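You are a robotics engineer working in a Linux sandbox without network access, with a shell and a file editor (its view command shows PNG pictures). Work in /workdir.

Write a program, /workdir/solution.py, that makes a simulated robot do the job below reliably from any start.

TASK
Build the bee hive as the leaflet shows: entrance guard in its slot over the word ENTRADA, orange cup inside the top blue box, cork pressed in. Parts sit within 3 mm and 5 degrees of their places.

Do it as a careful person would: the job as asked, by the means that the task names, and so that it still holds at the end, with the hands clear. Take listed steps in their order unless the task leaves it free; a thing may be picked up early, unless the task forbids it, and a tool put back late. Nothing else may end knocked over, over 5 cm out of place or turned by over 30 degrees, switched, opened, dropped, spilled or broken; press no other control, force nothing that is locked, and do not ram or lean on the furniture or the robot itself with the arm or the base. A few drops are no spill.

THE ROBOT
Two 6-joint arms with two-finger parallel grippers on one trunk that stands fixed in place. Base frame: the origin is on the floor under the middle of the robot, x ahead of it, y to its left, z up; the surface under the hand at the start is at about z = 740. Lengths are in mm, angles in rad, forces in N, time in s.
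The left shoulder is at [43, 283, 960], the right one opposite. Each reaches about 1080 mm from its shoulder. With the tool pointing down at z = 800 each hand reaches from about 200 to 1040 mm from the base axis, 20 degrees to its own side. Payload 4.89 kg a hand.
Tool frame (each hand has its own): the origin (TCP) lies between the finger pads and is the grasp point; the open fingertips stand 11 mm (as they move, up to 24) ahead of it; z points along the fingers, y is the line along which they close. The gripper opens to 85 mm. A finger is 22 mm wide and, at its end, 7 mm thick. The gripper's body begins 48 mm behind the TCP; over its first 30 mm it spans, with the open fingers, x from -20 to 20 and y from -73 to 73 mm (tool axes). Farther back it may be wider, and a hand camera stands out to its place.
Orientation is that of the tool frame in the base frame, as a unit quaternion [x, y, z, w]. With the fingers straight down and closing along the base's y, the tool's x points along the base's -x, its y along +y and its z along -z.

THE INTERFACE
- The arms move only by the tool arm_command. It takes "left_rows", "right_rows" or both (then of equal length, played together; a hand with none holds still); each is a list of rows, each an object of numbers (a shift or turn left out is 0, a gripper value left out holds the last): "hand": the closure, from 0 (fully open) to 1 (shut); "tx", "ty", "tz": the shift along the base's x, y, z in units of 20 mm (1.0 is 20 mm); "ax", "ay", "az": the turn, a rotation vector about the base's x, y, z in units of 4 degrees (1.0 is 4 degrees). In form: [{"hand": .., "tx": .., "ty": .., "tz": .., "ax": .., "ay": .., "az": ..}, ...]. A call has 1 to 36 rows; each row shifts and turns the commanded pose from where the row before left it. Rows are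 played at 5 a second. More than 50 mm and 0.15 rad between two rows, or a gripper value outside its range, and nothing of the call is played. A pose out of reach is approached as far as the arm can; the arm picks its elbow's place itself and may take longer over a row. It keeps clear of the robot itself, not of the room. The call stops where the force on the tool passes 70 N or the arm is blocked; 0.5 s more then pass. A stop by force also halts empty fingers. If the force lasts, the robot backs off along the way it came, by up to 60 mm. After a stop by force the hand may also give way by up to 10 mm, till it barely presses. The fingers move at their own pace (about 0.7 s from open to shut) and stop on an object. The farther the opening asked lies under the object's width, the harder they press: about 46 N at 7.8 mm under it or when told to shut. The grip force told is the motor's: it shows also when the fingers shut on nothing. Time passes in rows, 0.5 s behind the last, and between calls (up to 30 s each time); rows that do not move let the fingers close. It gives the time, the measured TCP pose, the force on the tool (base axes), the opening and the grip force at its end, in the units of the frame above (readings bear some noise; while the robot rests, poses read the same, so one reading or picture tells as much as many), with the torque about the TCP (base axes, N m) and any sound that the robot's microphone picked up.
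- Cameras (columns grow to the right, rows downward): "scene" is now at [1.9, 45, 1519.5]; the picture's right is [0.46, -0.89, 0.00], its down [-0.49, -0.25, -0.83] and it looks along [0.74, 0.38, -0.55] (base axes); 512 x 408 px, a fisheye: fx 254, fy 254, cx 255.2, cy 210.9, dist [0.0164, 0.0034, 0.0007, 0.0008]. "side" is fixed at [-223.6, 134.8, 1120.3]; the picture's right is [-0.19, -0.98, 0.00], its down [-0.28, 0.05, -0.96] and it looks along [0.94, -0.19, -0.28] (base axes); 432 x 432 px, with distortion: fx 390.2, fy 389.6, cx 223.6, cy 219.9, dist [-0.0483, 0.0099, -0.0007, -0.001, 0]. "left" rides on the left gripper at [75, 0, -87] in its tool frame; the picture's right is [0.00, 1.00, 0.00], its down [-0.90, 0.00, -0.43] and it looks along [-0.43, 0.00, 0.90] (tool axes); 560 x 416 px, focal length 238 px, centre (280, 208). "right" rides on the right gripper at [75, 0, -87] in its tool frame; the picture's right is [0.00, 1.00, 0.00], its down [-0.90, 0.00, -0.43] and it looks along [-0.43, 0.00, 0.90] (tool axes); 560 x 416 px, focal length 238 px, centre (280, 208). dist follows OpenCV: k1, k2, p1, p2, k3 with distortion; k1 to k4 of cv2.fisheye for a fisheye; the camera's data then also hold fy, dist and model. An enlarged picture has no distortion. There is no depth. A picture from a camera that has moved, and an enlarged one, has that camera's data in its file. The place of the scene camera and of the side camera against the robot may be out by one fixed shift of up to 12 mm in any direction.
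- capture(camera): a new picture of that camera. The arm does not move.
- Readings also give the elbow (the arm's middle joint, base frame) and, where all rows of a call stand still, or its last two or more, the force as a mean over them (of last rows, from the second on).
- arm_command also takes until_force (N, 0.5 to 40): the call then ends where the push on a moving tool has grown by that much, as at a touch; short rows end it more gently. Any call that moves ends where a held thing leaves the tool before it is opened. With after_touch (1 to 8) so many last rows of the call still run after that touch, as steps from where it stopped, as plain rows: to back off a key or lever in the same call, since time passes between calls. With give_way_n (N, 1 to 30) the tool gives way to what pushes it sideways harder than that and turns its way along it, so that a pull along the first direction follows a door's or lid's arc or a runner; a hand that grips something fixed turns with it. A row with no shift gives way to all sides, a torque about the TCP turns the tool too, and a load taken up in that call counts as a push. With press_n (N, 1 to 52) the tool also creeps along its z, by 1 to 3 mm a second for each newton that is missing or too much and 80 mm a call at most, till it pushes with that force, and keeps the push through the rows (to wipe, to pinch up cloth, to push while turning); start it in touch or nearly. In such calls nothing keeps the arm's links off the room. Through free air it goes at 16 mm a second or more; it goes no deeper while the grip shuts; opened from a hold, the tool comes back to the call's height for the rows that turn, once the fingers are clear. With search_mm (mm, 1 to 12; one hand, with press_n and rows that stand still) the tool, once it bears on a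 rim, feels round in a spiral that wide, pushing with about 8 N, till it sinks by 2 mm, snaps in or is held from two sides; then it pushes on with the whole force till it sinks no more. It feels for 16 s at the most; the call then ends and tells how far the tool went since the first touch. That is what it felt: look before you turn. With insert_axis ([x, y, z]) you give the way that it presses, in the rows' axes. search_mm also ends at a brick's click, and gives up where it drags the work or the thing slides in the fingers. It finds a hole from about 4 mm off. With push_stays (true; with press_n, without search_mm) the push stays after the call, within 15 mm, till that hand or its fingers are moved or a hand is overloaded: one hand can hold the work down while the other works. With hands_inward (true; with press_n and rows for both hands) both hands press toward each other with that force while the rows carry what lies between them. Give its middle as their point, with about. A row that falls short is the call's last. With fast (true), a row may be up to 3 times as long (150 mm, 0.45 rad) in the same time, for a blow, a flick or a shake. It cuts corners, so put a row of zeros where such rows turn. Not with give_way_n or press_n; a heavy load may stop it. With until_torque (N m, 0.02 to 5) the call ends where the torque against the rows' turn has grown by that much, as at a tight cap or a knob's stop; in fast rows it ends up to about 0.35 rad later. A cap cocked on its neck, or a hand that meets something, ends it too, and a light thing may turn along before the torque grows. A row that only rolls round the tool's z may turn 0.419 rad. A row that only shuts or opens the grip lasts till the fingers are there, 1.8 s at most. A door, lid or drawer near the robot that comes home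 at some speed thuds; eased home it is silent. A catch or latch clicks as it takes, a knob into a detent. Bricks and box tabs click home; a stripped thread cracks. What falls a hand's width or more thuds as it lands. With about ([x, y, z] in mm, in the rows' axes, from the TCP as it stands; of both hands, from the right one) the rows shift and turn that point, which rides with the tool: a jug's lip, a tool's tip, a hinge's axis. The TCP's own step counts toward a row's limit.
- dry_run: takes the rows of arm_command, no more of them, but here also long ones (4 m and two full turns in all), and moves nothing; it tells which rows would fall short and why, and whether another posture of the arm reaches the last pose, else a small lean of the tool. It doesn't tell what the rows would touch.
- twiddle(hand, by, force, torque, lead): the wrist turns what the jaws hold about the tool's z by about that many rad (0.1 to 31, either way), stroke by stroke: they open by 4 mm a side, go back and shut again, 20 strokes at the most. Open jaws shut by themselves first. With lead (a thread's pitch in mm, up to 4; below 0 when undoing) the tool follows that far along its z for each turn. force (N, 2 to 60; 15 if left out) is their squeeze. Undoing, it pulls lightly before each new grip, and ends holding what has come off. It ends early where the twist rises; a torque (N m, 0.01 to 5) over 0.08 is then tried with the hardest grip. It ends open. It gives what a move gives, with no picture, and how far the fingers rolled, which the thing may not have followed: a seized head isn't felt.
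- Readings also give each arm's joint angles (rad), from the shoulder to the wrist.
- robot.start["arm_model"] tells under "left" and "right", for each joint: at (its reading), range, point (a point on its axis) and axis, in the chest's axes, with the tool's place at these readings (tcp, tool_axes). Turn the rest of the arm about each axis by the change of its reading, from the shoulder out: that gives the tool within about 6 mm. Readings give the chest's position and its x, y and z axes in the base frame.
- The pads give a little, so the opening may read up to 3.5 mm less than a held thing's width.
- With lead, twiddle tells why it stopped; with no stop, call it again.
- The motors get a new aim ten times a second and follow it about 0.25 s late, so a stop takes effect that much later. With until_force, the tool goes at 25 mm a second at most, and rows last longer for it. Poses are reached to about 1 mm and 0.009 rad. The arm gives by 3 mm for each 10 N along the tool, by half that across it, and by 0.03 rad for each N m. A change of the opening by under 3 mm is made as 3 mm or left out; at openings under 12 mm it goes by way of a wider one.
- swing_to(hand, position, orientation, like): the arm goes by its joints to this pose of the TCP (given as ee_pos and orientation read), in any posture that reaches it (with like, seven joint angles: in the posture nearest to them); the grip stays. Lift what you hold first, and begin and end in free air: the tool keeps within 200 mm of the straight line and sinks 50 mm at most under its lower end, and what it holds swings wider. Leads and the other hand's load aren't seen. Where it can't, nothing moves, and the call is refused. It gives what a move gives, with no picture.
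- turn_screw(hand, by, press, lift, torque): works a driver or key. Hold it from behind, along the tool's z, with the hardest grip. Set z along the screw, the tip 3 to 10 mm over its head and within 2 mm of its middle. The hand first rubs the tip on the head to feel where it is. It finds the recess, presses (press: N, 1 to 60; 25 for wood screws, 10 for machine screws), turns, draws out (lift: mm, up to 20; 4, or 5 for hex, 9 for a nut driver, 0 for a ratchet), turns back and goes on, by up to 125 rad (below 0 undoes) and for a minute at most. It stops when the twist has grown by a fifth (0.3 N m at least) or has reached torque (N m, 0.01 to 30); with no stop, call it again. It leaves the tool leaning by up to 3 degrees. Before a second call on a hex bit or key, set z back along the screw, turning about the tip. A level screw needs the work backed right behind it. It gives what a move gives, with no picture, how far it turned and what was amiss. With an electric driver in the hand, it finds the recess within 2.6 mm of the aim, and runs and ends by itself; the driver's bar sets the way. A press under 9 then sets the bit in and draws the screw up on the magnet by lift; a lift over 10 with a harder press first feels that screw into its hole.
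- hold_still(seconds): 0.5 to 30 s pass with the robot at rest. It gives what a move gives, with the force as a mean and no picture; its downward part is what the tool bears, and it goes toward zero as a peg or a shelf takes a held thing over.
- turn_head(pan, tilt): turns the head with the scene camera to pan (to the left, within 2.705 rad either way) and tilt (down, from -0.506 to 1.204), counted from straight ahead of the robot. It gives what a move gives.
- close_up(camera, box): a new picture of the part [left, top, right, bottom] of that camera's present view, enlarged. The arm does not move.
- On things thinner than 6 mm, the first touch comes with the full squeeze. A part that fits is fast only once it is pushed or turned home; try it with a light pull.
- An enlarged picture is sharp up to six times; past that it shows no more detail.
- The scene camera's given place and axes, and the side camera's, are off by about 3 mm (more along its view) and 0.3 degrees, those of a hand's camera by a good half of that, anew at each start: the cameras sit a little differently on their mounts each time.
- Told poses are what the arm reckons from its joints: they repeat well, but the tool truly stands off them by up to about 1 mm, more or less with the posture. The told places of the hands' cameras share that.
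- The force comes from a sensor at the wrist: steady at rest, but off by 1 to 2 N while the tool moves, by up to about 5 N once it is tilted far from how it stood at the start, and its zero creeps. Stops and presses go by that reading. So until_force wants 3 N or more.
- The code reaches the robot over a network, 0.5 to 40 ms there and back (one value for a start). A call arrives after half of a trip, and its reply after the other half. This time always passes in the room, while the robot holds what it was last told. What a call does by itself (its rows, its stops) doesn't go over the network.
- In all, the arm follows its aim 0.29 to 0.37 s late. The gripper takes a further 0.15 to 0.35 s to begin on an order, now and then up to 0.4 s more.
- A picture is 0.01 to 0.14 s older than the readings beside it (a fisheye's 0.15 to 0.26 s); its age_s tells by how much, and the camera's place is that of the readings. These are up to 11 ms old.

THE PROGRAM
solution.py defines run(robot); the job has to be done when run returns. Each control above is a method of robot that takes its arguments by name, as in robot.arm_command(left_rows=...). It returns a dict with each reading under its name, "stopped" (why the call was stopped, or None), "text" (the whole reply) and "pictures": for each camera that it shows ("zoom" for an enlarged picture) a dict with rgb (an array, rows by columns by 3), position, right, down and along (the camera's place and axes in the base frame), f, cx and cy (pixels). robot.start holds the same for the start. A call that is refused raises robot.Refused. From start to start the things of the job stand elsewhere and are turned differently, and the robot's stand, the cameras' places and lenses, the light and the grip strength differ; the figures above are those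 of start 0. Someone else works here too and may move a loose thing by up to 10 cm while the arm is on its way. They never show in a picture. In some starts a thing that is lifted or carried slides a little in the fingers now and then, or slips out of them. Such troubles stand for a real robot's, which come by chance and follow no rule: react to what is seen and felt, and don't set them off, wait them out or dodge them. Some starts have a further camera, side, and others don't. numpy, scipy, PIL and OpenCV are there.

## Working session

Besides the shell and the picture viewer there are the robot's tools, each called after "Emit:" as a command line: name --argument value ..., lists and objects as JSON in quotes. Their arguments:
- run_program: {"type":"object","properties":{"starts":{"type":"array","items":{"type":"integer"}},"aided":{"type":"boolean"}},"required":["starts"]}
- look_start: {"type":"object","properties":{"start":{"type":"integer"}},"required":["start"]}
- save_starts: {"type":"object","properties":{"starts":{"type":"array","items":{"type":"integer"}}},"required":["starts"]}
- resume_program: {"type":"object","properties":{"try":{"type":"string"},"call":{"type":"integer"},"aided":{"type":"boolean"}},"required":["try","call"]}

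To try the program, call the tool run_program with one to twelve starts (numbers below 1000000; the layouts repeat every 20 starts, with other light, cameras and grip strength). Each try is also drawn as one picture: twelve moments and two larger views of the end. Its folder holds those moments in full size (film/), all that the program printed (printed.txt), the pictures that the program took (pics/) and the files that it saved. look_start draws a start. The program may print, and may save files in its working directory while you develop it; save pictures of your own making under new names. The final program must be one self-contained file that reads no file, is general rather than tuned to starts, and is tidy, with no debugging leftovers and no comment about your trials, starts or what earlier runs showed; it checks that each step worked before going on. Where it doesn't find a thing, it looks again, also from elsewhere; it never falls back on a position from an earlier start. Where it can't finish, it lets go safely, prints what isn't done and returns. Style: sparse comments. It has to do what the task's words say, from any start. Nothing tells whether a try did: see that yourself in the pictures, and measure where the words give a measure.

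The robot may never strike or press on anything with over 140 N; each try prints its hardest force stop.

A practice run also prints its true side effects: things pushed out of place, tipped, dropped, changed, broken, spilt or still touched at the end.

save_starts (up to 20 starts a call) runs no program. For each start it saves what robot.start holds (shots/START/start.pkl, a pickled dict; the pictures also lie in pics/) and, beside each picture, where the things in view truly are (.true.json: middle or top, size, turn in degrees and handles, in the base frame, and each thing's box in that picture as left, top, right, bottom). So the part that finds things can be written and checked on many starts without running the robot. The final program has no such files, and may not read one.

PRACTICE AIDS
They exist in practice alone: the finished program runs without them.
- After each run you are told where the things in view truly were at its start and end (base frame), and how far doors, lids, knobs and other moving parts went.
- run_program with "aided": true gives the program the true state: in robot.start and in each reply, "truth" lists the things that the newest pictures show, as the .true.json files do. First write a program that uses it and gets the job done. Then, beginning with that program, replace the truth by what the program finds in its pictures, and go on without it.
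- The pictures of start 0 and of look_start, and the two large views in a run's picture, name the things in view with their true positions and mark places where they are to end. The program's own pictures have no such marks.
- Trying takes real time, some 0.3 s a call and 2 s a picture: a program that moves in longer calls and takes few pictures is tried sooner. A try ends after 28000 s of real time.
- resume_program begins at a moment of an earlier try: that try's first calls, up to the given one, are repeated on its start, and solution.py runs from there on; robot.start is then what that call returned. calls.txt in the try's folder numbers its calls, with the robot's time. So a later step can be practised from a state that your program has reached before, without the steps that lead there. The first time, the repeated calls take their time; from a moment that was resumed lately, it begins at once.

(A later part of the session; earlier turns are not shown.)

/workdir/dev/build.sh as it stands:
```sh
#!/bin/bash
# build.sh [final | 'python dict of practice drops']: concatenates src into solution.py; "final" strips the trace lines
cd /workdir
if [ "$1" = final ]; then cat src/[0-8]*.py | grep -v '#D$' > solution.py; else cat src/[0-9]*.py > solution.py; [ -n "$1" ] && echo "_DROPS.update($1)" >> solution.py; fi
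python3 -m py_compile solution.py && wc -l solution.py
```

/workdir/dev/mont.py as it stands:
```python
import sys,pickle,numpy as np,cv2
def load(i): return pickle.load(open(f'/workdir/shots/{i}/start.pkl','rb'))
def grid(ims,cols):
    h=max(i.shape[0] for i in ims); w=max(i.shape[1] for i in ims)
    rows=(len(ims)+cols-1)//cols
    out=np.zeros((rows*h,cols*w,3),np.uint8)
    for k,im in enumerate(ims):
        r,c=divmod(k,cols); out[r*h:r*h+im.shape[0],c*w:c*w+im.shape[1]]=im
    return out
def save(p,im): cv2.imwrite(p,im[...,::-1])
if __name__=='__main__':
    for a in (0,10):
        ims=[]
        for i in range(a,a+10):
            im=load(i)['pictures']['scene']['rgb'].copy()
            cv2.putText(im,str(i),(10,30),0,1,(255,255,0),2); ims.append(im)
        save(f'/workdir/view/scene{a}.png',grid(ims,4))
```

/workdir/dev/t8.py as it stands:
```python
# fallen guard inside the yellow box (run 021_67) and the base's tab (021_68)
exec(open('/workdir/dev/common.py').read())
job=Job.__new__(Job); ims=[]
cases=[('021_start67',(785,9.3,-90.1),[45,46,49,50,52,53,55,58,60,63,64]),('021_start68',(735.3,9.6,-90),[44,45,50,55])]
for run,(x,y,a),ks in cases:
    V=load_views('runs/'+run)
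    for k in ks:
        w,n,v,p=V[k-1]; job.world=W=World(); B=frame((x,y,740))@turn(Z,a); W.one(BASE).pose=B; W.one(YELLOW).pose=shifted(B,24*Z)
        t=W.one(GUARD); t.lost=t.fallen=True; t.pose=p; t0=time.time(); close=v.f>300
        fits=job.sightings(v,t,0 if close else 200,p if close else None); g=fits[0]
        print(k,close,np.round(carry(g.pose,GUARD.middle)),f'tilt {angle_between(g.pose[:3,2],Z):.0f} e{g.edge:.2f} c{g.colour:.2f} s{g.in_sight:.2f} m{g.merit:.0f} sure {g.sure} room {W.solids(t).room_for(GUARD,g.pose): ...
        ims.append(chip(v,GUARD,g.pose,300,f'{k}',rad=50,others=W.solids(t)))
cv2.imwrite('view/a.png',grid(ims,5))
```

```bash
cd /workdir && sed -n 361,700p src/80_job.py; cat src/90_debug.py
```

```text
    def choose(self, step):
        """The plan for a step's part: straight to its place, or first to a better spot."""
        shape = step.thing.shape
        plan = self.plan_step(step, self.planner_at(step))
        if plan and plan.cost < EASY and not (shape.round and lean(plan.goal @ plan.grasp.pose) > 20):
            return plan
        for rest in shape.rests:
            staging = self.plan_staging(step, rest)
            if staging and (plan is None or staging.later < plan.cost - 1):
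                return staging
            if plan:
                break
        return plan

    # ------------------------------------------------------------ handling

    def pick(self, step, aside=False):
        thing = step.thing
        for count in range(5):
            if thing.pose is None or thing.lost or (thing.shape is YELLOW and not thing.front_seen):
                self.seek(thing)
            plan = self.plan_staging(step, thing.shape.rests[0]) if aside else self.choose(step)
            trace("plan", thing.shape.name, plan, thing.pose)  #D
            if plan is None:
                self.make_room(thing)
                continue
            if plan.later is None and step is not self.current:
                return None
            hand, grasp, expected = plan.hand, plan.grasp, thing.pose
            on_hive = thing.fallen and np.linalg.norm((thing.middle - self.base.middle)[:2]) < 70 + thing.shape.radius
            if plan.later is None and step.parent.seen_by is not hand and (thing.shape.small or not on_hive):
                self.measure_parent(step, plan)
            self.travel(hand, plan.start)
            hand.set_opening(grasp.opening)
            if not self.examine(hand, thing, 150):
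                continue
            distance, angle = difference(thing.pose, expected)
            way = self.planner(thing).way_in(hand, thing, grasp)
            if distance < 15 and angle < 10 and way and self.take(hand, thing, grasp, way, trusting=count > 2):
                return plan
        raise Trouble("it could not be taken")

    def make_room(self, thing):
        """For a part that the fingers cannot get round: moves a loose neighbour away, or draws it into the open."""
        thing.lost, own = True, Solids([(thing.shape, thing.pose)])
        for step in self.to_do():
            other = step.thing
            if (other is not thing and other.pose is not None and not step.put_aside
                    and own.room_for(other.shape, other.pose) < 25
                    and (other.shape.small or np.abs(carry(inverse(other.pose), thing.middle)[:2]).max() > OUTER)):
                step.put_aside = True
                plan = self.pick(step, aside=True)
                self.put_down(plan.hand, plan.goal, plan.grasp.opening)
                return
        self.drag(thing)

    def drag(self, thing):
        found = self.planner(thing).drag(self.hands, thing) if thing.shape.small else None
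        if found is None:
            raise Trouble("no way to take it")
        hand, pose, shift = found
        trace("drag", thing.shape.name, hand.name, lean(pose), shift)  #D
        over = self.planner(thing).over(thing.shape, thing.pose, pose, 0)
        self.travel(hand, over)
        hand.set_opening(0)
        hand.follow([shifted(pose, 8 * Z)], 4, until_force=5) and self.lower(hand, shifted(pose, -3 * Z), 3)
        hand.follow([shifted(hand.pose, shift)], 4, press_n=4, insert_axis=[0, 0, -1])
        trace("dragged", hand.pose[:3, 3] - pose[:3, 3], hand.force)  #D
        hand.rise(over[2, 3] - hand.pose[2, 3], 6)
        hand.set_opening(60)
        thing.pose, thing.fallen = shifted(thing.pose, shift), True

    def take(self, hand, thing, grasp, way, trusting):
        """From over a part: feels down, checks that it is still there, grips and lifts it."""
        expected = thing.pose
        if hand.follow(way[:1], 10) and hand.follow(way[1:], 4, until_force=5):
            view = self.look(hand, thing.middle, max(45, 1.2 * thing.shape.radius))
            fit = refine(view, thing.shape, thing.pose, self.world.solids(thing), self.world.slack(thing.shape, thing.pose), 4)
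            trace("between", thing.shape.name, fit, thing.pose, view=view)  #D
            confirmed = (fit.good or fit.crisp) and misfit(thing.shape, fit.pose, expected)[0] < 5
            if confirmed or trusting:
                thing.pose = fit.pose if confirmed else expected
                hand.set_opening(grasp.squeeze)
                trace("grip", hand.opening, hand.readings[hand.name + "_grip_force"], hand.force)  #D
                if hand.grips(grasp.width):
                    hand.load, hand.width = thing, grasp.width
                    hand.hold = inverse(view.tool) @ thing.pose
                    hand.hold[1, 3] -= (hand.hold @ grasp.pose)[1, 3]
                    thing.placed = thing.fallen = hand.snapped = False
                    if not hand.rise(20, 5):
                        raise Trouble("it did not come up")
                    self.measure_held(hand)
                    return True
                hand.set_opening(grasp.opening)
        hand.follow([pose for pose in way[-2::-1] if pose[2, 3] > hand.pose[2, 3]], 12)
        return False

    def lower(self, hand, seat, force=6.0):
        """Feels down towards a pose; gives how high over it the hand was stopped."""
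        hand.follow([shifted(seat, -4 * Z)], 1.3, until_force=force)
        trace("lower", hand.pose[:3, 3] - seat[:3, 3], hand.force, hand.readings[hand.name + "_wrist_torque"])  #D
        return hand.pose[2, 3] - seat[2, 3]

    def release(self, hand, opening, pose):
        thing, planner = hand.load, self.planner(hand.load)
        hand.let_go(opening)
        thing.pose = pose
        hand.follow(planner.way_out(hand, thing.shape, pose, hand.pose, opening)
                    or [planner.over(thing.shape, pose, hand.pose, opening)], 8)

    def put_down(self, hand, goal, opening):
        self.travel(hand, shifted(goal, (LOOSE_HEIGHT + 10) * Z) @ inverse(hand.hold))
        self.review(self.look(hand), hand.load)
        self.measure_held(hand)
        seat = goal @ inverse(hand.hold)
        if not hand.follow([shifted(seat, 7 * Z)], 4, until_force=4) or self.lower(hand, seat, 3) > 5:
            hand.rise(LOOSE_HEIGHT)
            raise Trouble("something is in the way on the table")
        self.release(hand, opening, goal)

    def insert(self, hand, step, plan):
        """Carries the load over its place, measures both, and feels it in."""
        thing = step.thing
        twin = inverse(self.goal(step)) @ plan.goal
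        twin = min(thing.shape.twins, key=lambda t: difference(t, twin)[1])

        def seat(nudge=(0, 0)):
            return self.goal(step) @ frame((*nudge, 0)) @ twin @ inverse(hand.hold)

        self.bring(hand, shifted(seat(), (step.over + 16) * Z))
        for nudge in NUDGES:
            for _ in range(4):
                if not hand.follow([shifted(seat(nudge), step.over * Z)], 3, until_force=8):
                    hand.rise(8, 3)
                hold = hand.hold
                view = self.measure_held(hand)
                if thing.shape.small:
                    self.measure_fixed(view, step.parent, 2)
                distance, angle = misfit(thing.shape, hand.hold, hold)
                if distance < 1 and angle < 1.5:
                    break
            if thing.shape is GUARD:
                seated = self.slide_guard(hand, step, seat(nudge), plan.grasp)
            else:
                hand.follow([shifted(seat(nudge), (step.over - 2) * Z)], 2)
                height = self.lower(hand, seat(nudge))
                seated = self.push_cork_in(hand, seat(nudge), height) if thing.shape is CORK else height < 2.0
            if seated:
                self.release(hand, plan.grasp.opening, self.goal(step) @ twin)
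                return
            hand.follow([shifted(hand.pose, (seat()[2, 3] + step.over - hand.pose[2, 3]) * Z)], 3)
        raise Trouble("it does not go in")

    def slide_guard(self, hand, step, seat, grasp):
        """Brings the guard's lower edge to the wall and slides it down the wall into the rails."""
        goal = self.goal(step)
        tipped = goal @ turn(X, 2) @ inverse(goal) @ seat
        strain, drop = self.planner(step.thing).release(hand, tipped, grasp, step.most_drop + 2)
        if strain == np.inf:
            raise Trouble("the fingers hold it too low")
        way = [shifted(tipped, goal[:3, :3] @ (0, y, z)) for y, z in ((-2, step.over - 2), (-2, 31), (0.8, 29.5), (0.8, drop))]
        hand.follow(way[:3], 2, until_force=6) and hand.follow(way[3:], 1.3, until_force=5)
        trace("guard", drop, hand.pose[:3, 3] - way[3][:3, 3], hand.force)  #D
        return hand.pose[2, 3] - seat[2, 3] < min(drop + 3, 21)

    def push_cork_in(self, hand, seat, height):
        if height > 9.3:
            return False
        hand.command([{"tz": 0.0}] * 12, press_n=25, insert_axis=[0, 0, -1])
        trace("cork", hand.pose[:3, 3] - seat[:3, 3], hand.force, "heard" in hand.readings["text"])  #D
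        return hand.pose[2, 3] - seat[2, 3] < 7

    def press(self, step):
        """Pushes a part home from above with the shut fingertips."""
        thing = step.thing
        forces = (20, 36, 46, 52) if thing.shape is CORK else (12,)
        top, planner = carry(thing.pose, thing.shape.height * Z), self.planner(thing)
        poses = [(hand, frame(top) @ turn(Z, yaw) @ turn(Y, -tilt) @ DOWN @ frame(-Z * fingertip(0)))
                 for hand in self.hands for yaw in range(0, 360, 15) for tilt in (0, 6, 12)]
        hand, pose = min(poses, key=lambda p: planner.strain(p[0], shifted(p[1], 4 * Z), 0) + lean(p[1]) / 6
                         + difference(p[0].pose, p[1])[0] / 300 + difference(p[0].pose, p[1])[1] / 200)
        self.travel(hand, shifted(pose, 28 * Z))
        hand.set_opening(0)
        hand.follow([shifted(pose, 8 * Z)], 4, until_force=6)
        self.lower(hand, pose, 4)
        for push in forces:
            hand.command([{"tz": 0.0}] * 10, press_n=push, push_stays=True)
        trace("press", hand.pose[:3, 3] - pose[:3, 3], hand.force, "heard" in hand.readings["text"])  #D
        hand.follow([shifted(pose, 35 * Z)], 5)
        hand.set_opening(60)
        return hand

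    def check(self, hand, step):
        """Looks whether a part sits in its place, and again from other sides if it seems not to."""
        thing, shape, small = step.thing, step.thing.shape, step.thing.shape.small
        others, expected, thing.lost = self.world.solids(thing), thing.pose, True
        slack = np.array([1.2, 1.2, 4, 2, 2, 3] if small else [3, 3, 4, 2, 2, 3])
        vantages = self.planner().vantages([hand], thing, self.world.placed(thing), distances=(0.9, 1.3))
        for count in range(3):
            if count or hand.preview(hand.pose).edges(shape, expected, others)[4] < 0.6:
                self.visit(vantages)
            view = self.look(hand, thing.middle, max(70, 1.3 * shape.radius))
            fit = refine(view, shape, expected, others, slack, 6)
            trace("check", shape.name, fit, self.goal(step), view=view, axes=self.goal(step)[:3, :3])  #D
            if fit.sure or fit.crisp:
                thing.pose, thing.seen_by, thing.lost = fit.pose, hand, False
                distance, angle = misfit(shape, fit.pose, self.goal(step))
                thing.placed = distance < 2.3 and angle < (4 if small else 1.5)
            if thing.placed:
                thing.pose = frame(fit.pose[:3, 3]) @ turn(Z, heading(fit.pose[:3, 0]))
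                break
            vantages = [(h, pose) for h, pose in vantages if angle_between(pose[:3, 0], hand.pose[:3, 0]) > 40]
        thing.fallen = not thing.placed
        if thing.placed and shape is CORK and not any(hand.snapped for hand in self.hands):
            thing.placed = False
            raise Trouble("it has not snapped home")

    # ------------------------------------------------------------ the whole

    def is_seated(self, step):
        """Whether a part is down in its place, though perhaps not quite home."""
        thing = step.thing
        if thing.pose is None or thing.lost or not (step.parent.placed or step.parent is self.base):
            return False
        off = carry(inverse(self.goal(step)), thing.middle) - thing.shape.middle
        angle = misfit(thing.shape, thing.pose, self.goal(step))[1]
        if thing.shape in (GUARD, CORK):
            return math.hypot(*off[:2]) < 2.5 and off[2] < (20 if thing.shape is GUARD else 8) and angle < 12
        return np.linalg.norm(off) < 2.3 and angle < (4 if thing.shape.small else 1.5)

    def move_part(self, step):
        """Takes a step's part and sets it in its place, or on a better spot of the table."""
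        thing = step.thing
        if thing.pose is None or thing.lost:
            self.seek(thing)
        if self.is_seated(step) and (thing.shape is not GUARD or step.tries % 3):
            hand = self.press(step) if thing.shape in (GUARD, CORK) else step.parent.seen_by
        else:
            plan = self.pick(step)
            if plan is None:
                return
            if plan.later is not None:
                self.put_down(plan.hand, plan.goal, plan.grasp.opening)
                return
            self.insert(plan.hand, step, plan)
            hand = self.press(step) if thing.shape is CORK else plan.hand
        self.check(hand, step)

    def recover(self):
        """Frees the hands after trouble."""
        for hand in self.hands:
            thing = hand.load
            if thing and hand.grips(hand.width):
                try:
                    self.lay_aside(hand)
                except Trouble:
                    hand.follow([shifted(hand.pose, Z * (self.world.level - hand.pose[2, 3]))], 4, until_force=4)
            if hand.load:
                pose = hand.pose @ hand.hold
                fall = self.world.solids(thing).sink(carry(pose, thing.shape.points), self.world.level).min()
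                self.release(hand, hand.width + 15, shifted(pose, -fall * Z))
                thing.lost = thing.fallen = True

    def lay_aside(self, hand):
        thing, opening = hand.load, hand.width + 15
        planner = self.planner(thing)
        goals = [frame(spot) @ turn(Z, yaw) @ rest @ twin for spot in self.free_spots(thing, hand)
                 for yaw in range(0, 360, 30) for rest in thing.shape.rests for twin in thing.shape.twins]
        strains = [planner.strain(hand, goal @ inverse(hand.hold), opening) for goal in goals]
        if min(strains, default=np.inf) == np.inf:
            raise Trouble("no place to lay it")
        self.put_down(hand, goals[np.argmin(strains)], opening)

    def attempt(self, step):
        try:
            self.move_part(step)
        except (Trouble, self.robot.Refused) as trouble:
            print(f"{step.thing.shape.name}: {trouble}")
            trace("TROUBLE", step.thing.shape.name, trouble)  #D
            self.recover()

    def prepare(self):
        for hand in self.hands:
            hand.follow([hand.park])
        views = self.survey(self.world.things)
        if self.base.pose is None:
            raise Trouble("the base is nowhere to be seen")
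        self.world.map_table(views)
        for hand in self.hands:
            self.calibrate(hand)
        for thing in self.world.things:
            thing.lost = thing.shape.small

    def look_ahead(self):
        """Fetches small parts out of corners that the growing hive would shut off."""
        for step in self.steps[self.steps.index(self.current) + 1:]:
            thing = step.thing
            if thing.shape.small and not thing.placed and thing.vetted is not thing.pose:
                self.attempt(step)
                thing.vetted = thing.pose

    def build(self):
        self.prepare()
        while self.to_do():
            step = self.current = self.to_do()[0]
            if step.tries == TRIES:
                raise Trouble(f"the {step.thing.shape.name} could not be put in its place")
            step.tries += 1
            self.look_ahead()
            self.attempt(step)
            if step.thing.placed:
                print(f"{step.thing.shape.name}: in its place")

    def to_do(self):
        return [step for step in self.steps if not step.thing.placed]

    def withdraw(self):
        self.recover()
        for hand in self.hands:
            try:
                self.park(hand)
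            except Trouble:
                hand.rise(60)


def run(robot):
    job = Job(robot)
    try:
        job.build()
    except (Trouble, robot.Refused) as trouble:
        print("Stopped:", trouble)
    finally:
        job.withdraw()
    if job.to_do():
        print("Not done:", ", ".join(step.thing.shape.name for step in job.to_do()))


import pickle as _pk, time as _time
_N, _VIEWS, _JOB = [0], [], []
_prepare = Job.prepare
Job.prepare = lambda self: (_JOB.append(self), _prepare(self))[1]
_T0 = _time.process_time()


def trace(*args, view=None, axes=None):
    out, fit = [], None
    for a in args:
        if isinstance(a, Fit):
            fit = a
            out.append(f"[{np.round(a.pose[:3, 3], 1).tolist()} yaw {heading(a.pose[:3, 0]):.1f} tilt {angle_between(a.pose[:3, 2], Z):.1f} e{a.edge:.2f} c{a.colour:.2f} s{a.in_sight:.2f} m{a.merit:.0f}" + (f" r{a.rails:.0f}]" if a.shape is YELLOW else "]"))
        elif isinstance(a, Plan):
            g = a.grasp.pose
            out.append(f"[{a.hand.name} cost {a.cost:.1f} later {a.later} drop {a.drop} place lean {lean(a.goal @ g):.0f} cam {heading((a.goal @ g)[:3, 0]):.0f} at {np.round(a.goal[:3, 3]).tolist()}]")
            plan = a
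        elif isinstance(a, np.ndarray) and a.shape == (4, 4):
            if fit is not None:
                R = np.eye(3) if axes is None else axes
                d = R.T @ (carry(fit.pose, fit.shape.middle) - carry(a, fit.shape.middle))
                w = R.T @ np.degrees(turn_vector(fit.pose[:3, :3] @ a[:3, :3].T))
                out.append(f"d{np.round(d, 1).tolist()} w{np.round(w, 1).tolist()}")
            else:
                out.append(f"from {np.round(a[:3, 3]).tolist()}" + (f" lean {lean(a @ plan.grasp.pose):.0f}" if args[0] == "plan" and args[2] else ""))
        elif isinstance(a, (np.ndarray, list)):
            out.append(str(np.round(np.array(a, float), 2).tolist()))
        elif isinstance(a, float):
            out.append(f"{a:.2f}")
        else:
            out.append(str(a))
    tag = ""
    if view is not None and fit is not None:
        v = view
        _VIEWS.append((args[0], fit.shape.name, dict(pose=v.pose, f=v.f, centre=v.centre, spheres=v.spheres, brown=v.brown, rgb=v.rgb, tool=getattr(v, "tool", None),
                                                      world=[(t.pose, t.placed, t.lost, t.fallen) for t in _JOB[0].world.things] if _JOB else None), fit.pose))
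    if view is not None and fit is not None and _SAVE:
        _N[0] += 1
        tag = f"#{_N[0]} "
        im = np.clip(view.image, 0, 255).astype(np.uint8)
        for u in view.edges(fit.shape, fit.pose, Solids([]))[1]:
            cv2.circle(im, tuple(int(k * 8) for k in u), 7, (255, 0, 255), -1, cv2.LINE_AA, 3)
        cv2.putText(im, f"{_N[0]} {args[0]} {args[1]}", (3, 30), 0, 0.5, (255, 255, 0), 1)
        cv2.imwrite(f"f{_N[0]:03d}.jpg", im[..., ::-1])
    line = f"{tag}" + " ".join(out)
    if _SAVE:
        with open("trace.txt", "a") as f:
            f.write(f"c{_CALLS[0]} {_time.process_time() - _T0:.0f}s {line}\n")
    elif _LOUD:
        print(line)


_SAVE, _LOUD, _CALLS = False, False, [0]
_run = run


class _Spy:
    def __init__(self, robot):
        self._r, self.start, self.Refused, self.log = robot, robot.start, robot.Refused, [("start", {}, robot.start)]

    def __getattr__(self, name):
        def call(**k):
            _CALLS[0] += 1
            r = getattr(self._r, name)(**k)
            self.log.append((name, k, r if len(self.log) < 14 else {a: b for a, b in r.items() if a != "pictures"}))
            return r
        return call


def run(robot):
    global _SAVE
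    _SAVE = True
    spy = _Spy(robot)
    try:
        _run(spy)
    finally:
        _pk.dump(spy.log, open("log.pkl", "wb"))
        _pk.dump(_VIEWS, open("views.pkl", "wb"))
        import resource
        trace("peak MB", resource.getrusage(0).ru_maxrss // 1024)


# practice only: let go of parts on purpose, to exercise the recovery
_DROPS = {}
_bring, _follow = Job.bring, Hand.follow


def _test_bring(self, hand, goal):
    if "random" in _DROPS:
        rng = np.random.default_rng(int(self.robot.start["pictures"]["left"]["rgb"].sum()))
        share, high = _DROPS.pop("random")
        for s in (YELLOW, GUARD, GREEN, BLUE, CUP, LID, CORK):
            if rng.random() < share:
                _DROPS[s.name] = [float(rng.uniform(0.4, 2)) if rng.random() < high else -float(rng.uniform(0.2, 1))]
    left = _DROPS.get("scatter", {})
    if left.get(hand.load.shape.name):
        left[hand.load.shape.name] -= 1
        rng = np.random.default_rng(int(self.robot.start["pictures"]["left"]["rgb"].sum()) + _CALLS[0])
        planner, shape = self.planner(hand.load), hand.load.shape
        for _ in range(200):
            spot = self.base.pose[:3, 3] + (rng.uniform(-110, 90), rng.uniform(-260, 260), 0)
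            pose = goal @ hand.hold
            pose = shifted(pose, spot - carry(pose, shape.middle))
            pose = shifted(pose, Z * (self.world.level + rng.uniform(72, 100) - shape.lowest(pose)))
            tool = pose @ inverse(hand.hold)
            near = planner.solids.room_for(shape, shifted(pose, -65 * Z))
            if (-8 < near < 20 and planner.solids.room_for(shape, pose) > 12 and planner.strain(hand, tool, hand.width + 5) < 8
                    and planner.route(hand, tool) is not None):
                self.travel(hand, tool)
                hand.set_opening(hand.width + 5)
                trace("DROP", shape.name, carry(pose, shape.middle))
                raise Trouble("let go on purpose")
    todo = _DROPS.get(hand.load.shape.name)
    if todo:
        where = todo.pop(0)
        way = self.planner(hand.load).beside(hand, goal)
        if where < 0 or len(way) == 1:
            legs = self.planner(hand.load).route(hand, way[0])
            poses = [p for leg in legs for p in leg]
            hand.follow(poses[:max(1, round(len(poses) * (-where if where < 0 else 0.5 + where / 4)))])
        else:
            self.travel(hand, way[0])
            hand.follow([between(way[0], way[1], where)] if where <= 1 else [way[1], between(way[1], way[2], where - 1)])
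        hand.set_opening(hand.width + 5)
        trace("DROP", hand.load.shape.name, where, carry(hand.pose @ hand.hold, hand.load.shape.middle))
        raise Trouble("let go on purpose")
    _bring(self, hand, goal)


Job.bring = _test_bring
_attempt = Job.attempt


def _test_attempt(self, step):
    _attempt(self, step)
    if _DROPS and step is self.current and step.tries > 2 and getattr(step, "free", 0) < 8:
        step.free = getattr(step, "free", 0) + 1
        step.tries -= 1


Job.attempt = _test_attempt
```

```bash
cd /workdir && cp -r src backup/src_021b && dev/build.sh && (time python3 dev/t8.py) 2>&1 | tail -30; nproc; free -g
```

```text
2292 solution.py
45 False [755.  14. 795.] tilt 151 e0.88 c0.76 s0.92 m17 sure True room -3.6 12s [17, 17, 13, 8, 4, 4]
46 True [756.  14. 786.] tilt 65 e0.99 c0.75 s0.95 m41 sure True room -1.5 4s [41, 41, 20, 20]
49 False [754.  19. 784.] tilt 15 e0.91 c0.74 s0.90 m15 sure True room -4.5 12s [15, 14, 13, 13, 11]
50 True [756.  14. 786.] tilt 65 e0.96 c0.51 s1.00 m34 sure True room -0.9 6s [34, 17, 17, 15, 15]
52 False [785.   5. 765.] tilt 90 e0.98 c1.00 s0.93 m21 sure True room -2.1 13s [21, 21, 19, 8, 7]
53 True [785.   4. 763.] tilt 90 e1.00 c0.99 s0.70 m34 sure True room -1.1 3s [34, 27, 17, 17]
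55 True [782.   9. 763.] tilt 90 e1.00 c0.99 s0.71 m35 sure True room -1.3 3s [35, 23, 23]
58 True [788.  15. 763.] tilt 90 e1.00 c0.99 s0.66 m33 sure True room -1.4 4s [33, 33, 18, 18]
60 True [781.   8. 763.] tilt 87 e0.90 c0.98 s0.86 m27 sure True room -3.9 4s [27, 27, 26, -98, -98]
63 True [781.   9. 763.] tilt 90 e0.97 c0.96 s0.70 m28 sure True room -0.8 5s [28, 28, 13, 13]
64 False [782.   9. 763.] tilt 89 e0.89 c0.97 s0.73 m24 sure True room -1.3 7s [24, 24, 24, 18, 8, 4]
44 False [701.  96. 801.] tilt 10 e0.73 c0.32 s1.00 m6 sure True room 4.6 6s [6, -99]
45 True [736.  71. 738.] tilt 95 e0.77 c0.60 s0.53 m-99 sure False room -10.7 3s [-99, -99]
50 True [736.  67. 734.] tilt 107 e0.71 c0.67 s0.46 m-99 sure False room -11.0 3s [-99, -99]
55 True [736.  66. 732.] tilt 107 e0.77 c0.68 s0.44 m-99 sure False room -11.0 5s [-99, -99]

real	1m41.019s
user	1m35.273s
sys	0m3.570s
2
               total        used        free      shared  buff/cache   available
Mem:               3           0           3           0           0           3
Swap:              0           0           0
```

```bash
cd /workdir && cat dev/t6.py dev/t7.py dev/p1.py dev/t8.py dev/common.py; ls runs
```

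```text
# small parts in stored hand views: is the true pose found from a poor guess?
exec(open('/workdir/dev/common.py').read())
rng=np.random.default_rng(0); bad=[]; stat={}
job=Job.__new__(Job)
for d in sorted(glob.glob('runs/'+sys.argv[1]+'*/views.pkl')):
    d=d[:-10]; s=int(d.split('start')[1]); truth=shot(s%20,'left')[1]; seen=set()
    for k,(w,n,v,p) in enumerate(load_views(d)):
        sh={'guard':GUARD,'cork':CORK,'cup':CUP}.get(n)
        if w!='spot' or sh is None or n not in sys.argv[2]: continue
        P=next((P for q,P in truth if q is sh),None)
        if P is None: continue
        key=(n,tuple(np.round(v.eye/15)),round(v.f/50))
        f=refine(v,sh,P,Solids([]),flat_slack(1.5),4)
        if key in seen or f.edge<0.6 or f.in_sight<0.5 or f.colour<0.15 or misfit(sh,f.pose,P)[0]>4 or v.scale(P[:3,3])<0.65: continue
        seen.add(key)
        job.world=World(); t=job.world.one(sh); t.lost=True
        t.pose=frame(np.r_[carry(P,sh.middle)[:2]+rng.normal(0,5,2),740])@turn(Z,rng.uniform(0,360))@sh.rests[rng.integers(len(sh.rests))]
        close=v.f>300; t0=time.time()
        g=job.sightings(v,t,0 if close else 150,t.pose if close else None)[0]
        e=misfit(sh,g.pose,f.pose); ok=e[0]<3 and e[1]<8 and g.sure
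        stat.setdefault((n,close),[]).append((ok,e[0]<12,g.edge,time.time()-t0))
        if not ok and (close or e[0]>12):
            print(d[5:],k+1,n,close,np.round(e,1),f'e{g.edge:.2f} c{g.colour:.2f} m{g.merit:.0f} true e{f.edge:.2f} c{f.colour:.2f} m{f.merit:.0f} s{f.in_sight:.2f}')
            bad+=[chip(v,sh,g.pose,250,f'{d[5:]} {k+1}',rad=45),chip(v,sh,f.pose,250,'true',rad=45)]
for k,r in stat.items(): r=np.array(r); print(k,len(r),'ok',r[:,0].sum(),'near',r[:,1].sum(),'edge',np.percentile(r[:,2],[0,10,50]).round(2),'t',r[:,3].mean().round(1))
if bad: cv2.imwrite('view/a.png',grid(bad[:24],6))
# head survey on stored runs
exec(open('/workdir/dev/common.py').read())
from multiprocessing import Pool
def one(d):
    s=int(d.split('start')[1]); truth=shot(s%20,'left')[1]
    if not glob.glob(d+'/log.pkl'): return ''
    log=pickle.load(open(d+'/log.pkl','rb'))
    pics=[r['pictures']['zoom'] for n,k,r in log[:12] if n=='close_up' and k['camera']=='scene'][:3]
    w=World(); V=[View(p) for p in pics]; b=V[0].table_colour(w.centre); V=[v.balance(b) for v in V]
    t0=time.time(); o=[]
    for t in w.things:
        w.find(t,V)
        c=[P for q,P in truth if q is t.shape]
        if t.shape in (BASE,LEAFLET):
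            if t.pose is None: o.append(t.shape.name+' NONE')
            continue
        if t.pose is None: o.append(t.shape.name+' NONE'); continue
        if not c: continue
        e=min(misfit(t.shape,t.pose,P) for P in c)
        if e[0]>22 or e[1]>12: o.append(f'{t.shape.name} {e[0]:.0f}mm {e[1]:.0f}d')
    return f'{d[5:]} {b.round(2)} {time.time()-t0:.0f}s '+' | '.join(o)
D={int(d.split('start')[1]):d for d in sorted(glob.glob('runs/'+sys.argv[1]+'*')) if glob.glob(d+'/log.pkl')}
with Pool(2) as p: print(*p.map(one,list(D.values())),sep='\n')
# nominal plans for every layout
exec(open('/workdir/dev/common.py').read())
RUNS={}
for d in sorted(glob.glob('/workdir/runs/0[12]*')):
    import os
    if os.path.exists(d+'/log.pkl') and d.split('/')[-1][:3]>='012': RUNS[int(d.split('start')[1])%20]=d.split('/')[-1]
def show(plan,thing):
    if plan is None: return 'NONE'
    g=plan.grasp
    return f"{plan.hand.name[0]} c{plan.cost:.1f} w{g.width:.0f} lean{lean(thing.pose@g.pose):.0f}/{lean(plan.goal@g.pose):.0f}"+(f" STAGE later {plan.later:.1f}" if plan.later is not None else '')
if __name__=='__main__':
  print(sorted(RUNS))
  for L in sorted(RUNS):
    if len(sys.argv)>1 and str(L) not in sys.argv[1].split(','): continue
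    job=offline(RUNS[L]); out=[]; t0=time.time()
    for n in (1,5,7):
        s=job.steps[n]; job.current=job.steps[0]; out.append('LA '+s.thing.shape.name+' '+show(job.choose(s),s.thing))
    for n in (0,2,3,4,6):
        s=advance(job,n); out.append(s.thing.shape.name[:3]+' '+show(job.choose(s),s.thing))
    print(L,f'{time.time()-t0:.0f}s',' | '.join(out),flush=True)
# fallen guard inside the yellow box (run 021_67) and the base's tab (021_68)
exec(open('/workdir/dev/common.py').read())
job=Job.__new__(Job); ims=[]
cases=[('021_start67',(785,9.3,-90.1),[45,46,49,50,52,53,55,58,60,63,64]),('021_start68',(735.3,9.6,-90),[44,45,50,55])]
for run,(x,y,a),ks in cases:
    V=load_views('runs/'+run)
    for k in ks:
        w,n,v,p=V[k-1]; job.world=W=World(); B=frame((x,y,740))@turn(Z,a); W.one(BASE).pose=B; W.one(YELLOW).pose=shifted(B,24*Z)
        t=W.one(GUARD); t.lost=t.fallen=True; t.pose=p; t0=time.time(); close=v.f>300
        fits=job.sightings(v,t,0 if close else 200,p if close else None); g=fits[0]
        print(k,close,np.round(carry(g.pose,GUARD.middle)),f'tilt {angle_between(g.pose[:3,2],Z):.0f} e{g.edge:.2f} c{g.colour:.2f} s{g.in_sight:.2f} m{g.merit:.0f} sure {g.sure} room {W.solids(t).room_for(GUARD,g.pose):.1f} {time.time()-t0:.0f}s',[round(f.merit) for f in fits],flush=True)
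        ims.append(chip(v,GUARD,g.pose,300,f'{k}',rad=50,others=W.solids(t)))
cv2.imwrite('view/a.png',grid(ims,5))
import sys,glob,pickle,json,time
sys.path.insert(0,'/workdir/dev')
for _f in sorted(glob.glob('/workdir/src/[0-9]*.py')): exec(compile(open(_f).read(),_f,'exec'))
from tri import loadpic
from mont import grid,save
TS={'entrance guard':GUARD,'brood box':YELLOW,'upper brood box':GREEN,'honey super':BLUE,'feeder cup':CUP,'hive lid':LID,'vent cork':CORK,'parts block':BLOCK,'leaflet':LEAFLET}
def true_pose(t):
    s=TS[t['name']]; c=np.array(t['centre']); R=turn(Z,t['yaw'])
    if s is GUARD: return frame(c)@R@turn(X,t['tilt'])@frame((0,8,-22))
    if s is YELLOW: return frame(c)@R@frame((0,4,-26))
    return frame(c)@R@turn(X,t['tilt'])@frame(-s.middle)
def draw(view,fits,others=None):
    im=np.clip(view.image,0,255).astype(np.uint8).copy()
    for f in fits:
        s,P=(f.shape,f.pose) if hasattr(f,'pose') else f
        _,px,_,_,_=view.edges(s,P,others or Solids([]))
        for u in px: cv2.circle(im,tuple(int(a*8) for a in u),7,(0,255,255),-1,cv2.LINE_AA,3)
    return im
def load_views(d):
    out=[]
    for a,b,v,p in pickle.load(open(d+'/views.pkl','rb')):
        P=v['pose']; pic=dict(rgb=v['rgb'],f=v['f'],cx=v['centre'][0]+.5,cy=v['centre'][1]+.5,position=P[:3,3],right=P[:3,0],down=P[:3,1],along=P[:3,2])
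        w=View(pic,spheres=v['spheres']).balance(v['brown']); w.tool=v['tool']; w.world=v.get('world'); out.append((a,b,w,p))
    return out
def chip(v,shape,p,size=380,text='',rad=None,others=None):
    c=v.project(carry(p,shape.middle)); r=v.scale(carry(p,shape.middle))*(rad or 1.3*shape.radius)
    M=np.array([[2*r/size,0,c[0]-r],[0,2*r/size,c[1]-r]])
    im=cv2.warpAffine(v.rgb,M,(size,size),flags=cv2.INTER_CUBIC|cv2.WARP_INVERSE_MAP)
    for u in v.edges(shape,p,others or Solids([]))[1]:
        cv2.circle(im,tuple(int(k*8) for k in (u-c+r)*size/2/r),8,(255,0,255),-1,cv2.LINE_AA,3)
    cv2.putText(im,text,(3,15),0,.5,(255,255,0),1); return im[...,::-1]
def fit_dims(make,dims,groups,sig=1.0,zfix=None,iters=6):
    """groups: list of (pose,[views],slack6,others)"""
    names=list(dims); x=np.array([dims[k] for k in names],float); x0=x.copy(); poses=[g[0] for g in groups]; tot=np.zeros((len(groups),6))
    for it in range(iters):
        s=make(**dict(zip(names,x))); alts=[make(**dict(zip(names,x+0.02*np.eye(len(x))[i]))) for i in range(len(x))]
        n=len(x)+6*len(groups); H=np.zeros((n,n)); b=np.zeros(n); rs=[]
        for gi,(g,P) in enumerate(zip(groups,poses)):
            for v in g[1]:
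                eye=carry(inverse(P),v.eye); pts,tan,tags=s.outline(eye)
                ok=~Solids([(s,LEVEL)]).hide(pts,eye); W=carry(P,pts); ok&=v.shows(W,g[3])
                px=v.project(W[ok]); nr=unit(v.project(W[ok]+0.1*tan[ok]@P[:3,:3].T)-px)[:,::-1]*[1,-1]
                sc=v.scale(P[:3,3]); wd=max(1.0,sc*(0.8 if it<2 else 0.4))
                off,wt=v.steps_near(px,nr,2*wd+1); tr=wt*np.exp(-(off/wd)**2/2); m=tr.sum(1)+1e-9; r=(tr*off).sum(1)/m; w=m/(m+.25)/max(0.7,.2*sc)**2
                J=np.zeros((ok.sum(),n))
                for i,a in enumerate(alts): J[:,i]=((v.project(carry(P,a.outline(eye)[0][ok]))-px)*nr).sum(1)/0.02
                for i in range(6):
                    D=frame(0.02*np.eye(3)[i]) if i<3 else turn(np.eye(3)[i-3],0.02)
                    J[:,len(x)+6*gi+i]=((v.project(carry(P@D,pts[ok]))-px)*nr).sum(1)/0.02
                H+=(J.T*w)@J; b+=(J.T*w)@r; rs.append(np.sqrt(np.average(r**2,weights=w))/sc)
        pr=np.r_[np.full(len(x),sig),np.concatenate([g[2] for g in groups])]**-2.
        d=np.linalg.solve(H+np.diag(pr),b-pr*np.r_[x-x0,tot.ravel()]); x+=d[:len(x)]; tot+=d[len(x):].reshape(-1,6)
        poses=[P@frame(e[:3],spin(np.radians(e[3:]))) for P,e in zip(poses,d[len(x):].reshape(-1,6))]
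    sd=np.sqrt(np.diag(np.linalg.inv(H+np.diag(pr))))
    print({k:(round(a,2),round(c,2)) for k,a,c in zip(names,x.tolist(),sd.tolist())}); print('rms',np.round(rs,2))
    for P in poses: print(np.round(P[:3,3],2),round(angle_between(P[:3,2],Z),2))
    return make(**dict(zip(names,x))),poses
def shot(s,cam):
    p=loadpic(f'/workdir/shots/{s}/pics/000_{cam}.png'); tr={}
    for c in ('scene','left','right','side'):
        try:
            for t in json.load(open(f'/workdir/shots/{s}/pics/000_{c}.true.json'))['things']:
                if t['name'] in TS: tr[(t['name'],tuple(t['centre']))]=t
        except FileNotFoundError: pass
    tool=camera_pose(p)@inverse(frame((75,0,-87),Rotation.from_matrix(np.c_[[0,1,0],[-.9,0,-.43],[-.43,0,.9]]).as_matrix()))
    v=View(p,spheres=moved(tool,np.vstack([pads(85),knuckles(85),HOUSING[:11]]))); v.tool=tool; v.balance(v.table_colour(np.array([780,0,740.])))
    return v,[(TS[t['name']],true_pose(t)) for t in tr.values()]
SHOTS=[*range(20),*range(100,160)]
def offline(run):
    """A Job with the world as the head saw it at the start of a run, snapped to the true places."""
    import os
    d=glob.glob('/workdir/runs/'+run+'*')[0]; s=int(d.split('start')[1]); log=pickle.load(open(d+'/log.pkl','rb'))
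    class R: start=log[0][2]; Refused=KeyError
    job=Job(R); w=job.world; cache=f'/workdir/view/world{s%20}.pkl'
    if not os.path.exists(cache):
        pics=[r['pictures']['zoom'] for n,k,r in log[:12] if n=='close_up' and k['camera']=='scene'][:3]
        V=[View(p) for p in pics]; b=V[0].table_colour(w.centre); V=[v.balance(b) for v in V]
        for t in w.things: w.find(t,V)
        w.map_table(V)
        truth=shot(s%20,'left')[1]; Y0=next(P for q,P in truth if q is YELLOW)
        w.move_base(shifted(job.base.pose,Y0[:3,3]-w.one(YELLOW).pose[:3,3]))
        job.base.pose=frame(np.r_[job.base.pose[:2,3],740])@turn(Z,heading(job.base.pose[:3,0]))
        for t in w.things:
            c=[P for q,P in truth if q is t.shape]
            if c and t.shape is not LEAFLET: t.pose=min(c,key=lambda P:np.linalg.norm(P[:3,3]-t.pose[:3,3]))
        pickle.dump(([t.pose for t in w.things],[p for _,p in w.posts],w.ground,w.brink),open(cache,'wb'))
    poses,posts,w.ground,w.brink=pickle.load(open(cache,'rb')); w.posts=[(POST,p) for p in posts]
    for t,p in zip(w.things,poses): t.pose=p
    for h in job.hands: h.base=job.base.pose
    job.base.seen_by=job.hands[0]; return job
def advance(job,n):
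    for s in job.steps[:n]: s.thing.pose=job.ideal(s,job.base.pose); s.thing.placed=True; s.thing.seen_by=job.hands[0]
    job.current=job.steps[n]; return job.current
def topview(job,extra=()):
    im=np.full((700,1100,3),255,np.uint8); T=lambda p:(int(600-p[1]*.8),int(1000-p[0]*.8))
    for p in job.world.brink: cv2.circle(im,T(p),1,(150,150,150),-1)
    for _,p in job.world.posts: cv2.circle(im,T(p[:3,3]),3,(0,0,0),-1)
    for s,P in job.world.placed():
        for p in carry(P,s.points): cv2.circle(im,T(p),1,(200,0,0) if not s.small else (0,0,255),-1)
    for p in extra: cv2.circle(im,T(p),3,(0,180,0),-1)
    return im
002_start11
003_start11
004_start11
005_start11
006_start11
007_start11
008_start20
008_start21
008_start22
008_start23
008_start24
008_start25
008_start26
008_start27
008_start28
008_start29
009_start24
010_start24
011_start24
012_start40
012_start41
012_start42
012_start43
013_start40
013_start42
013_start43
013_start45
013_start46
013_start47
014_start45
014_start47
014_start48
014_start49
014_start50
014_start51
018_start45
018_start49
018_start51
018_start52
018_start53
018_start54
018_start55
018_start56
018_start57
018_start58
018_start59
019_start45
019_start49
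019_start51
019_start52
019_start54
019_start55
019_start58
020_start60
020_start61
020_start62
020_start63
020_start64
020_start66
021_start65
021_start67
021_start68
021_start70
```

```bash
cd /workdir && (time python3 dev/t6.py 01 guard,cork,cup > /tmp/t6.txt 2>&1 &  time python3 dev/p1.py > /tmp/p1.txt 2>&1; wait) 2>&1 | tail; cat /tmp/t6.txt /tmp/p1.txt
```

```text
real	1m6.177s
user	1m4.180s
sys	0m0.457s

real	3m24.351s
user	3m17.928s
sys	0m3.115s
019_start49 80 cork True [0.8 0. ] e0.62 c0.94 m6 true e0.63 c0.94 m7 s1.00
('cork', False) 121 ok 121.0 near 121.0 edge [0.68 0.8  0.91] t 0.2
('cup', False) 86 ok 72.0 near 86.0 edge [0.7  0.88 0.95] t 0.1
('guard', False) 76 ok 70.0 near 76.0 edge [0.73 0.85 0.93] t 1.3
('guard', True) 35 ok 35.0 near 35.0 edge [0.85 0.9  0.94] t 0.4
('cup', True) 33 ok 33.0 near 33.0 edge [0.96 0.97 0.99] t 0.1
('cork', True) 43 ok 42.0 near 43.0 edge [0.62 0.72 0.89] t 0.1
[0, 1, 2, 3, 4, 5, 6, 7, 8, 9, 10, 11, 12, 13, 14, 15, 16, 17, 18, 19]
0 2s LA guard l c1.8 w40 lean19/19 | LA cup l c0.9 w36 lean0/0 | LA cork r c1.1 w24 lean0/0 | yel l c0.2 w17 lean0/0 | gre r c0.3 w17 lean0/0 | blu l c0.3 w17 lean0/0 | blu r c0.2 w17 lean0/0 | lid r c0.3 w16 lean0/0
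1 1s LA guard l c2.3 w40 lean28/10 | LA cup r c0.5 w36 lean15/15 STAGE later 0.8 | LA cork l c1.8 w24 lean15/15 | yel l c0.1 w17 lean0/0 | gre r c0.2 w17 lean0/0 | blu r c0.2 w17 lean0/0 | blu l c0.2 w17 lean0/0 | lid r c0.2 w16 lean0/0
2 14s LA guard l c12.3 w40 lean28/28 STAGE later 2.3 | LA cup l c0.9 w36 lean0/0 | LA cork l c1.1 w24 lean0/0 | yel l c0.1 w17 lean0/0 | gre r c0.1 w17 lean0/0 | blu l c0.1 w17 lean0/0 | blu r c0.1 w17 lean0/0 | lid r c0.1 w16 lean0/0
3 1s LA guard l c2.5 w40 lean28/10 | LA cup l c0.9 w36 lean0/0 | LA cork l c1.4 w24 lean0/0 | yel l c0.1 w17 lean0/0 | gre r c0.9 w17 lean0/0 | blu r c0.4 w17 lean0/0 | blu l c0.1 w17 lean0/0 | lid r c0.6 w16 lean10/10
4 6s LA guard l c0.2 w40 lean0/0 STAGE later 2.4 | LA cup r c1.0 w36 lean0/0 | LA cork r c0.9 w24 lean0/0 | yel l c0.7 w17 lean12/12 | gre r c0.1 w17 lean0/0 | blu r c0.0 w17 lean0/0 | blu r c0.3 w17 lean0/0 | lid r c0.2 w16 lean0/0
5 1s LA guard l c2.3 w40 lean19/19 | LA cup l c0.8 w36 lean0/0 | LA cork l c0.5 w24 lean15/15 STAGE later 1.0 | yel l c0.1 w17 lean0/0 | gre r c0.2 w17 lean0/0 | blu r c0.1 w17 lean0/0 | blu l c0.1 w17 lean0/0 | lid r c0.2 w16 lean0/0
6 1s LA guard l c2.4 w40 lean19/19 | LA cup l c0.9 w36 lean0/0 | LA cork l c1.2 w24 lean0/0 | yel l c0.2 w17 lean0/0 | gre r c0.0 w17 lean0/0 | blu l c0.2 w17 lean0/0 | blu r c0.2 w17 lean0/0 | lid r c0.1 w16 lean0/0
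7 1s LA guard l c2.4 w40 lean19/19 | LA cup l c0.8 w36 lean0/0 | LA cork l c1.0 w24 lean0/0 | yel l c0.4 w17 lean0/0 | gre r c0.1 w17 lean0/0 | blu r c0.4 w17 lean0/0 | blu l c0.4 w17 lean0/0 | lid r c0.1 w16 lean0/0
8 1s LA guard l c2.3 w40 lean28/10 | LA cup l c0.8 w36 lean0/0 | LA cork l c1.0 w24 lean0/0 | yel l c0.1 w17 lean0/0 | gre r c0.1 w17 lean0/0 | blu r c0.3 w17 lean0/0 | blu l c0.2 w17 lean0/0 | lid r c0.1 w16 lean0/0
9 1s LA guard l c2.4 w40 lean28/10 | LA cup l c0.8 w36 lean0/0 | LA cork l c1.0 w24 lean0/0 | yel l c0.1 w17 lean0/0 | gre r c0.1 w17 lean0/0 | blu r c0.1 w17 lean0/0 | blu l c0.3 w17 lean0/0 | lid r c0.1 w16 lean0/0
10 6s LA guard r c0.6 w40 lean0/0 STAGE later 2.3 | LA cup l c0.8 w36 lean0/0 | LA cork l c1.0 w24 lean0/0 | yel l c0.1 w17 lean0/0 | gre r c0.1 w17 lean0/0 | blu r c0.1 w17 lean0/0 | blu l c0.1 w17 lean0/0 | lid r c0.1 w16 lean0/0
11 5s LA guard l c0.4 w40 lean0/0 STAGE later 2.3 | LA cup l c0.8 w36 lean0/0 | LA cork r c1.6 w24 lean0/0 | yel l c0.2 w17 lean0/0 | gre r c0.2 w17 lean0/0 | blu r c0.2 w17 lean0/0 | blu l c0.1 w17 lean0/0 | lid r c0.1 w16 lean0/0
12 1s LA guard l c2.5 w40 lean19/19 | LA cup l c0.8 w36 lean0/0 | LA cork l c2.6 w24 lean15/15 | yel l c0.1 w17 lean0/0 | gre r c0.1 w17 lean0/0 | blu r c0.3 w17 lean0/0 | blu l c0.2 w17 lean0/0 | lid r c0.1 w16 lean0/0
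13 1s LA guard l c2.4 w40 lean28/10 | LA cup r c1.8 w36 lean0/0 | LA cork l c1.0 w24 lean0/0 | yel l c0.1 w17 lean0/0 | gre r c0.1 w17 lean0/0 | blu l c0.1 w17 lean0/0 | blu r c0.1 w17 lean0/0 | lid r c0.1 w16 lean0/0
14 5s LA guard r c1.5 w40 lean19/19 STAGE later 2.2 | LA cup l c1.1 w36 lean0/0 | LA cork l c1.6 w24 lean15/15 | yel l c0.3 w17 lean0/0 | gre r c0.0 w17 lean0/0 | blu r c0.0 w17 lean0/0 | blu l c0.1 w17 lean0/0 | lid r c0.1 w16 lean0/0
15 1s LA guard l c2.2 w40 lean19/19 | LA cup l c1.0 w36 lean0/0 | LA cork l c1.0 w24 lean0/0 | yel l c0.2 w17 lean0/0 | gre r c0.1 w17 lean0/0 | blu r c0.2 w17 lean0/0 | blu l c0.0 w17 lean0/0 | lid r c0.2 w16 lean0/0
16 4s LA guard l c0.3 w40 lean12/12 STAGE later 2.3 | LA cup l c0.9 w36 lean0/0 | LA cork r c1.1 w24 lean0/0 | yel l c0.2 w17 lean0/0 | gre r c0.0 w17 lean0/0 | blu l c0.2 w17 lean0/0 | blu r c0.0 w17 lean0/0 | lid r c0.1 w16 lean0/0
17 1s LA guard l c2.5 w40 lean28/10 | LA cup l c0.8 w36 lean0/0 | LA cork l c1.6 w24 lean15/15 | yel l c0.1 w17 lean0/0 | gre r c0.2 w17 lean0/0 | blu l c0.1 w17 lean0/0 | blu r c0.2 w17 lean0/0 | lid r c0.1 w16 lean0/0
18 2s LA guard l c3.1 w40 lean28/10 | LA cup r c0.8 w36 lean0/0 | LA cork l c3.8 w24 lean45/45 STAGE later 1.2 | yel l c0.2 w17 lean0/0 | gre r c0.0 w17 lean0/0 | blu r c0.2 w17 lean0/0 | blu r c0.0 w17 lean0/0 | lid r c0.1 w16 lean0/0
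19 10s LA guard l c2.7 w40 lean38/0 | LA cup r c1.4 w36 lean0/0 | LA cork l c1.8 w24 lean30/30 STAGE later 4.9 | yel r c0.4 w17 lean0/0 | gre r c0.0 w17 lean0/0 | blu r c0.1 w17 lean0/0 | blu r c0.3 w17 lean0/0 | lid r c0.2 w16 lean0/0
```

```bash
cd /workdir && dev/build.sh '{"scatter":{"guard":3,"cup":2,"cork":3}}'
```

```text
2293 solution.py
```

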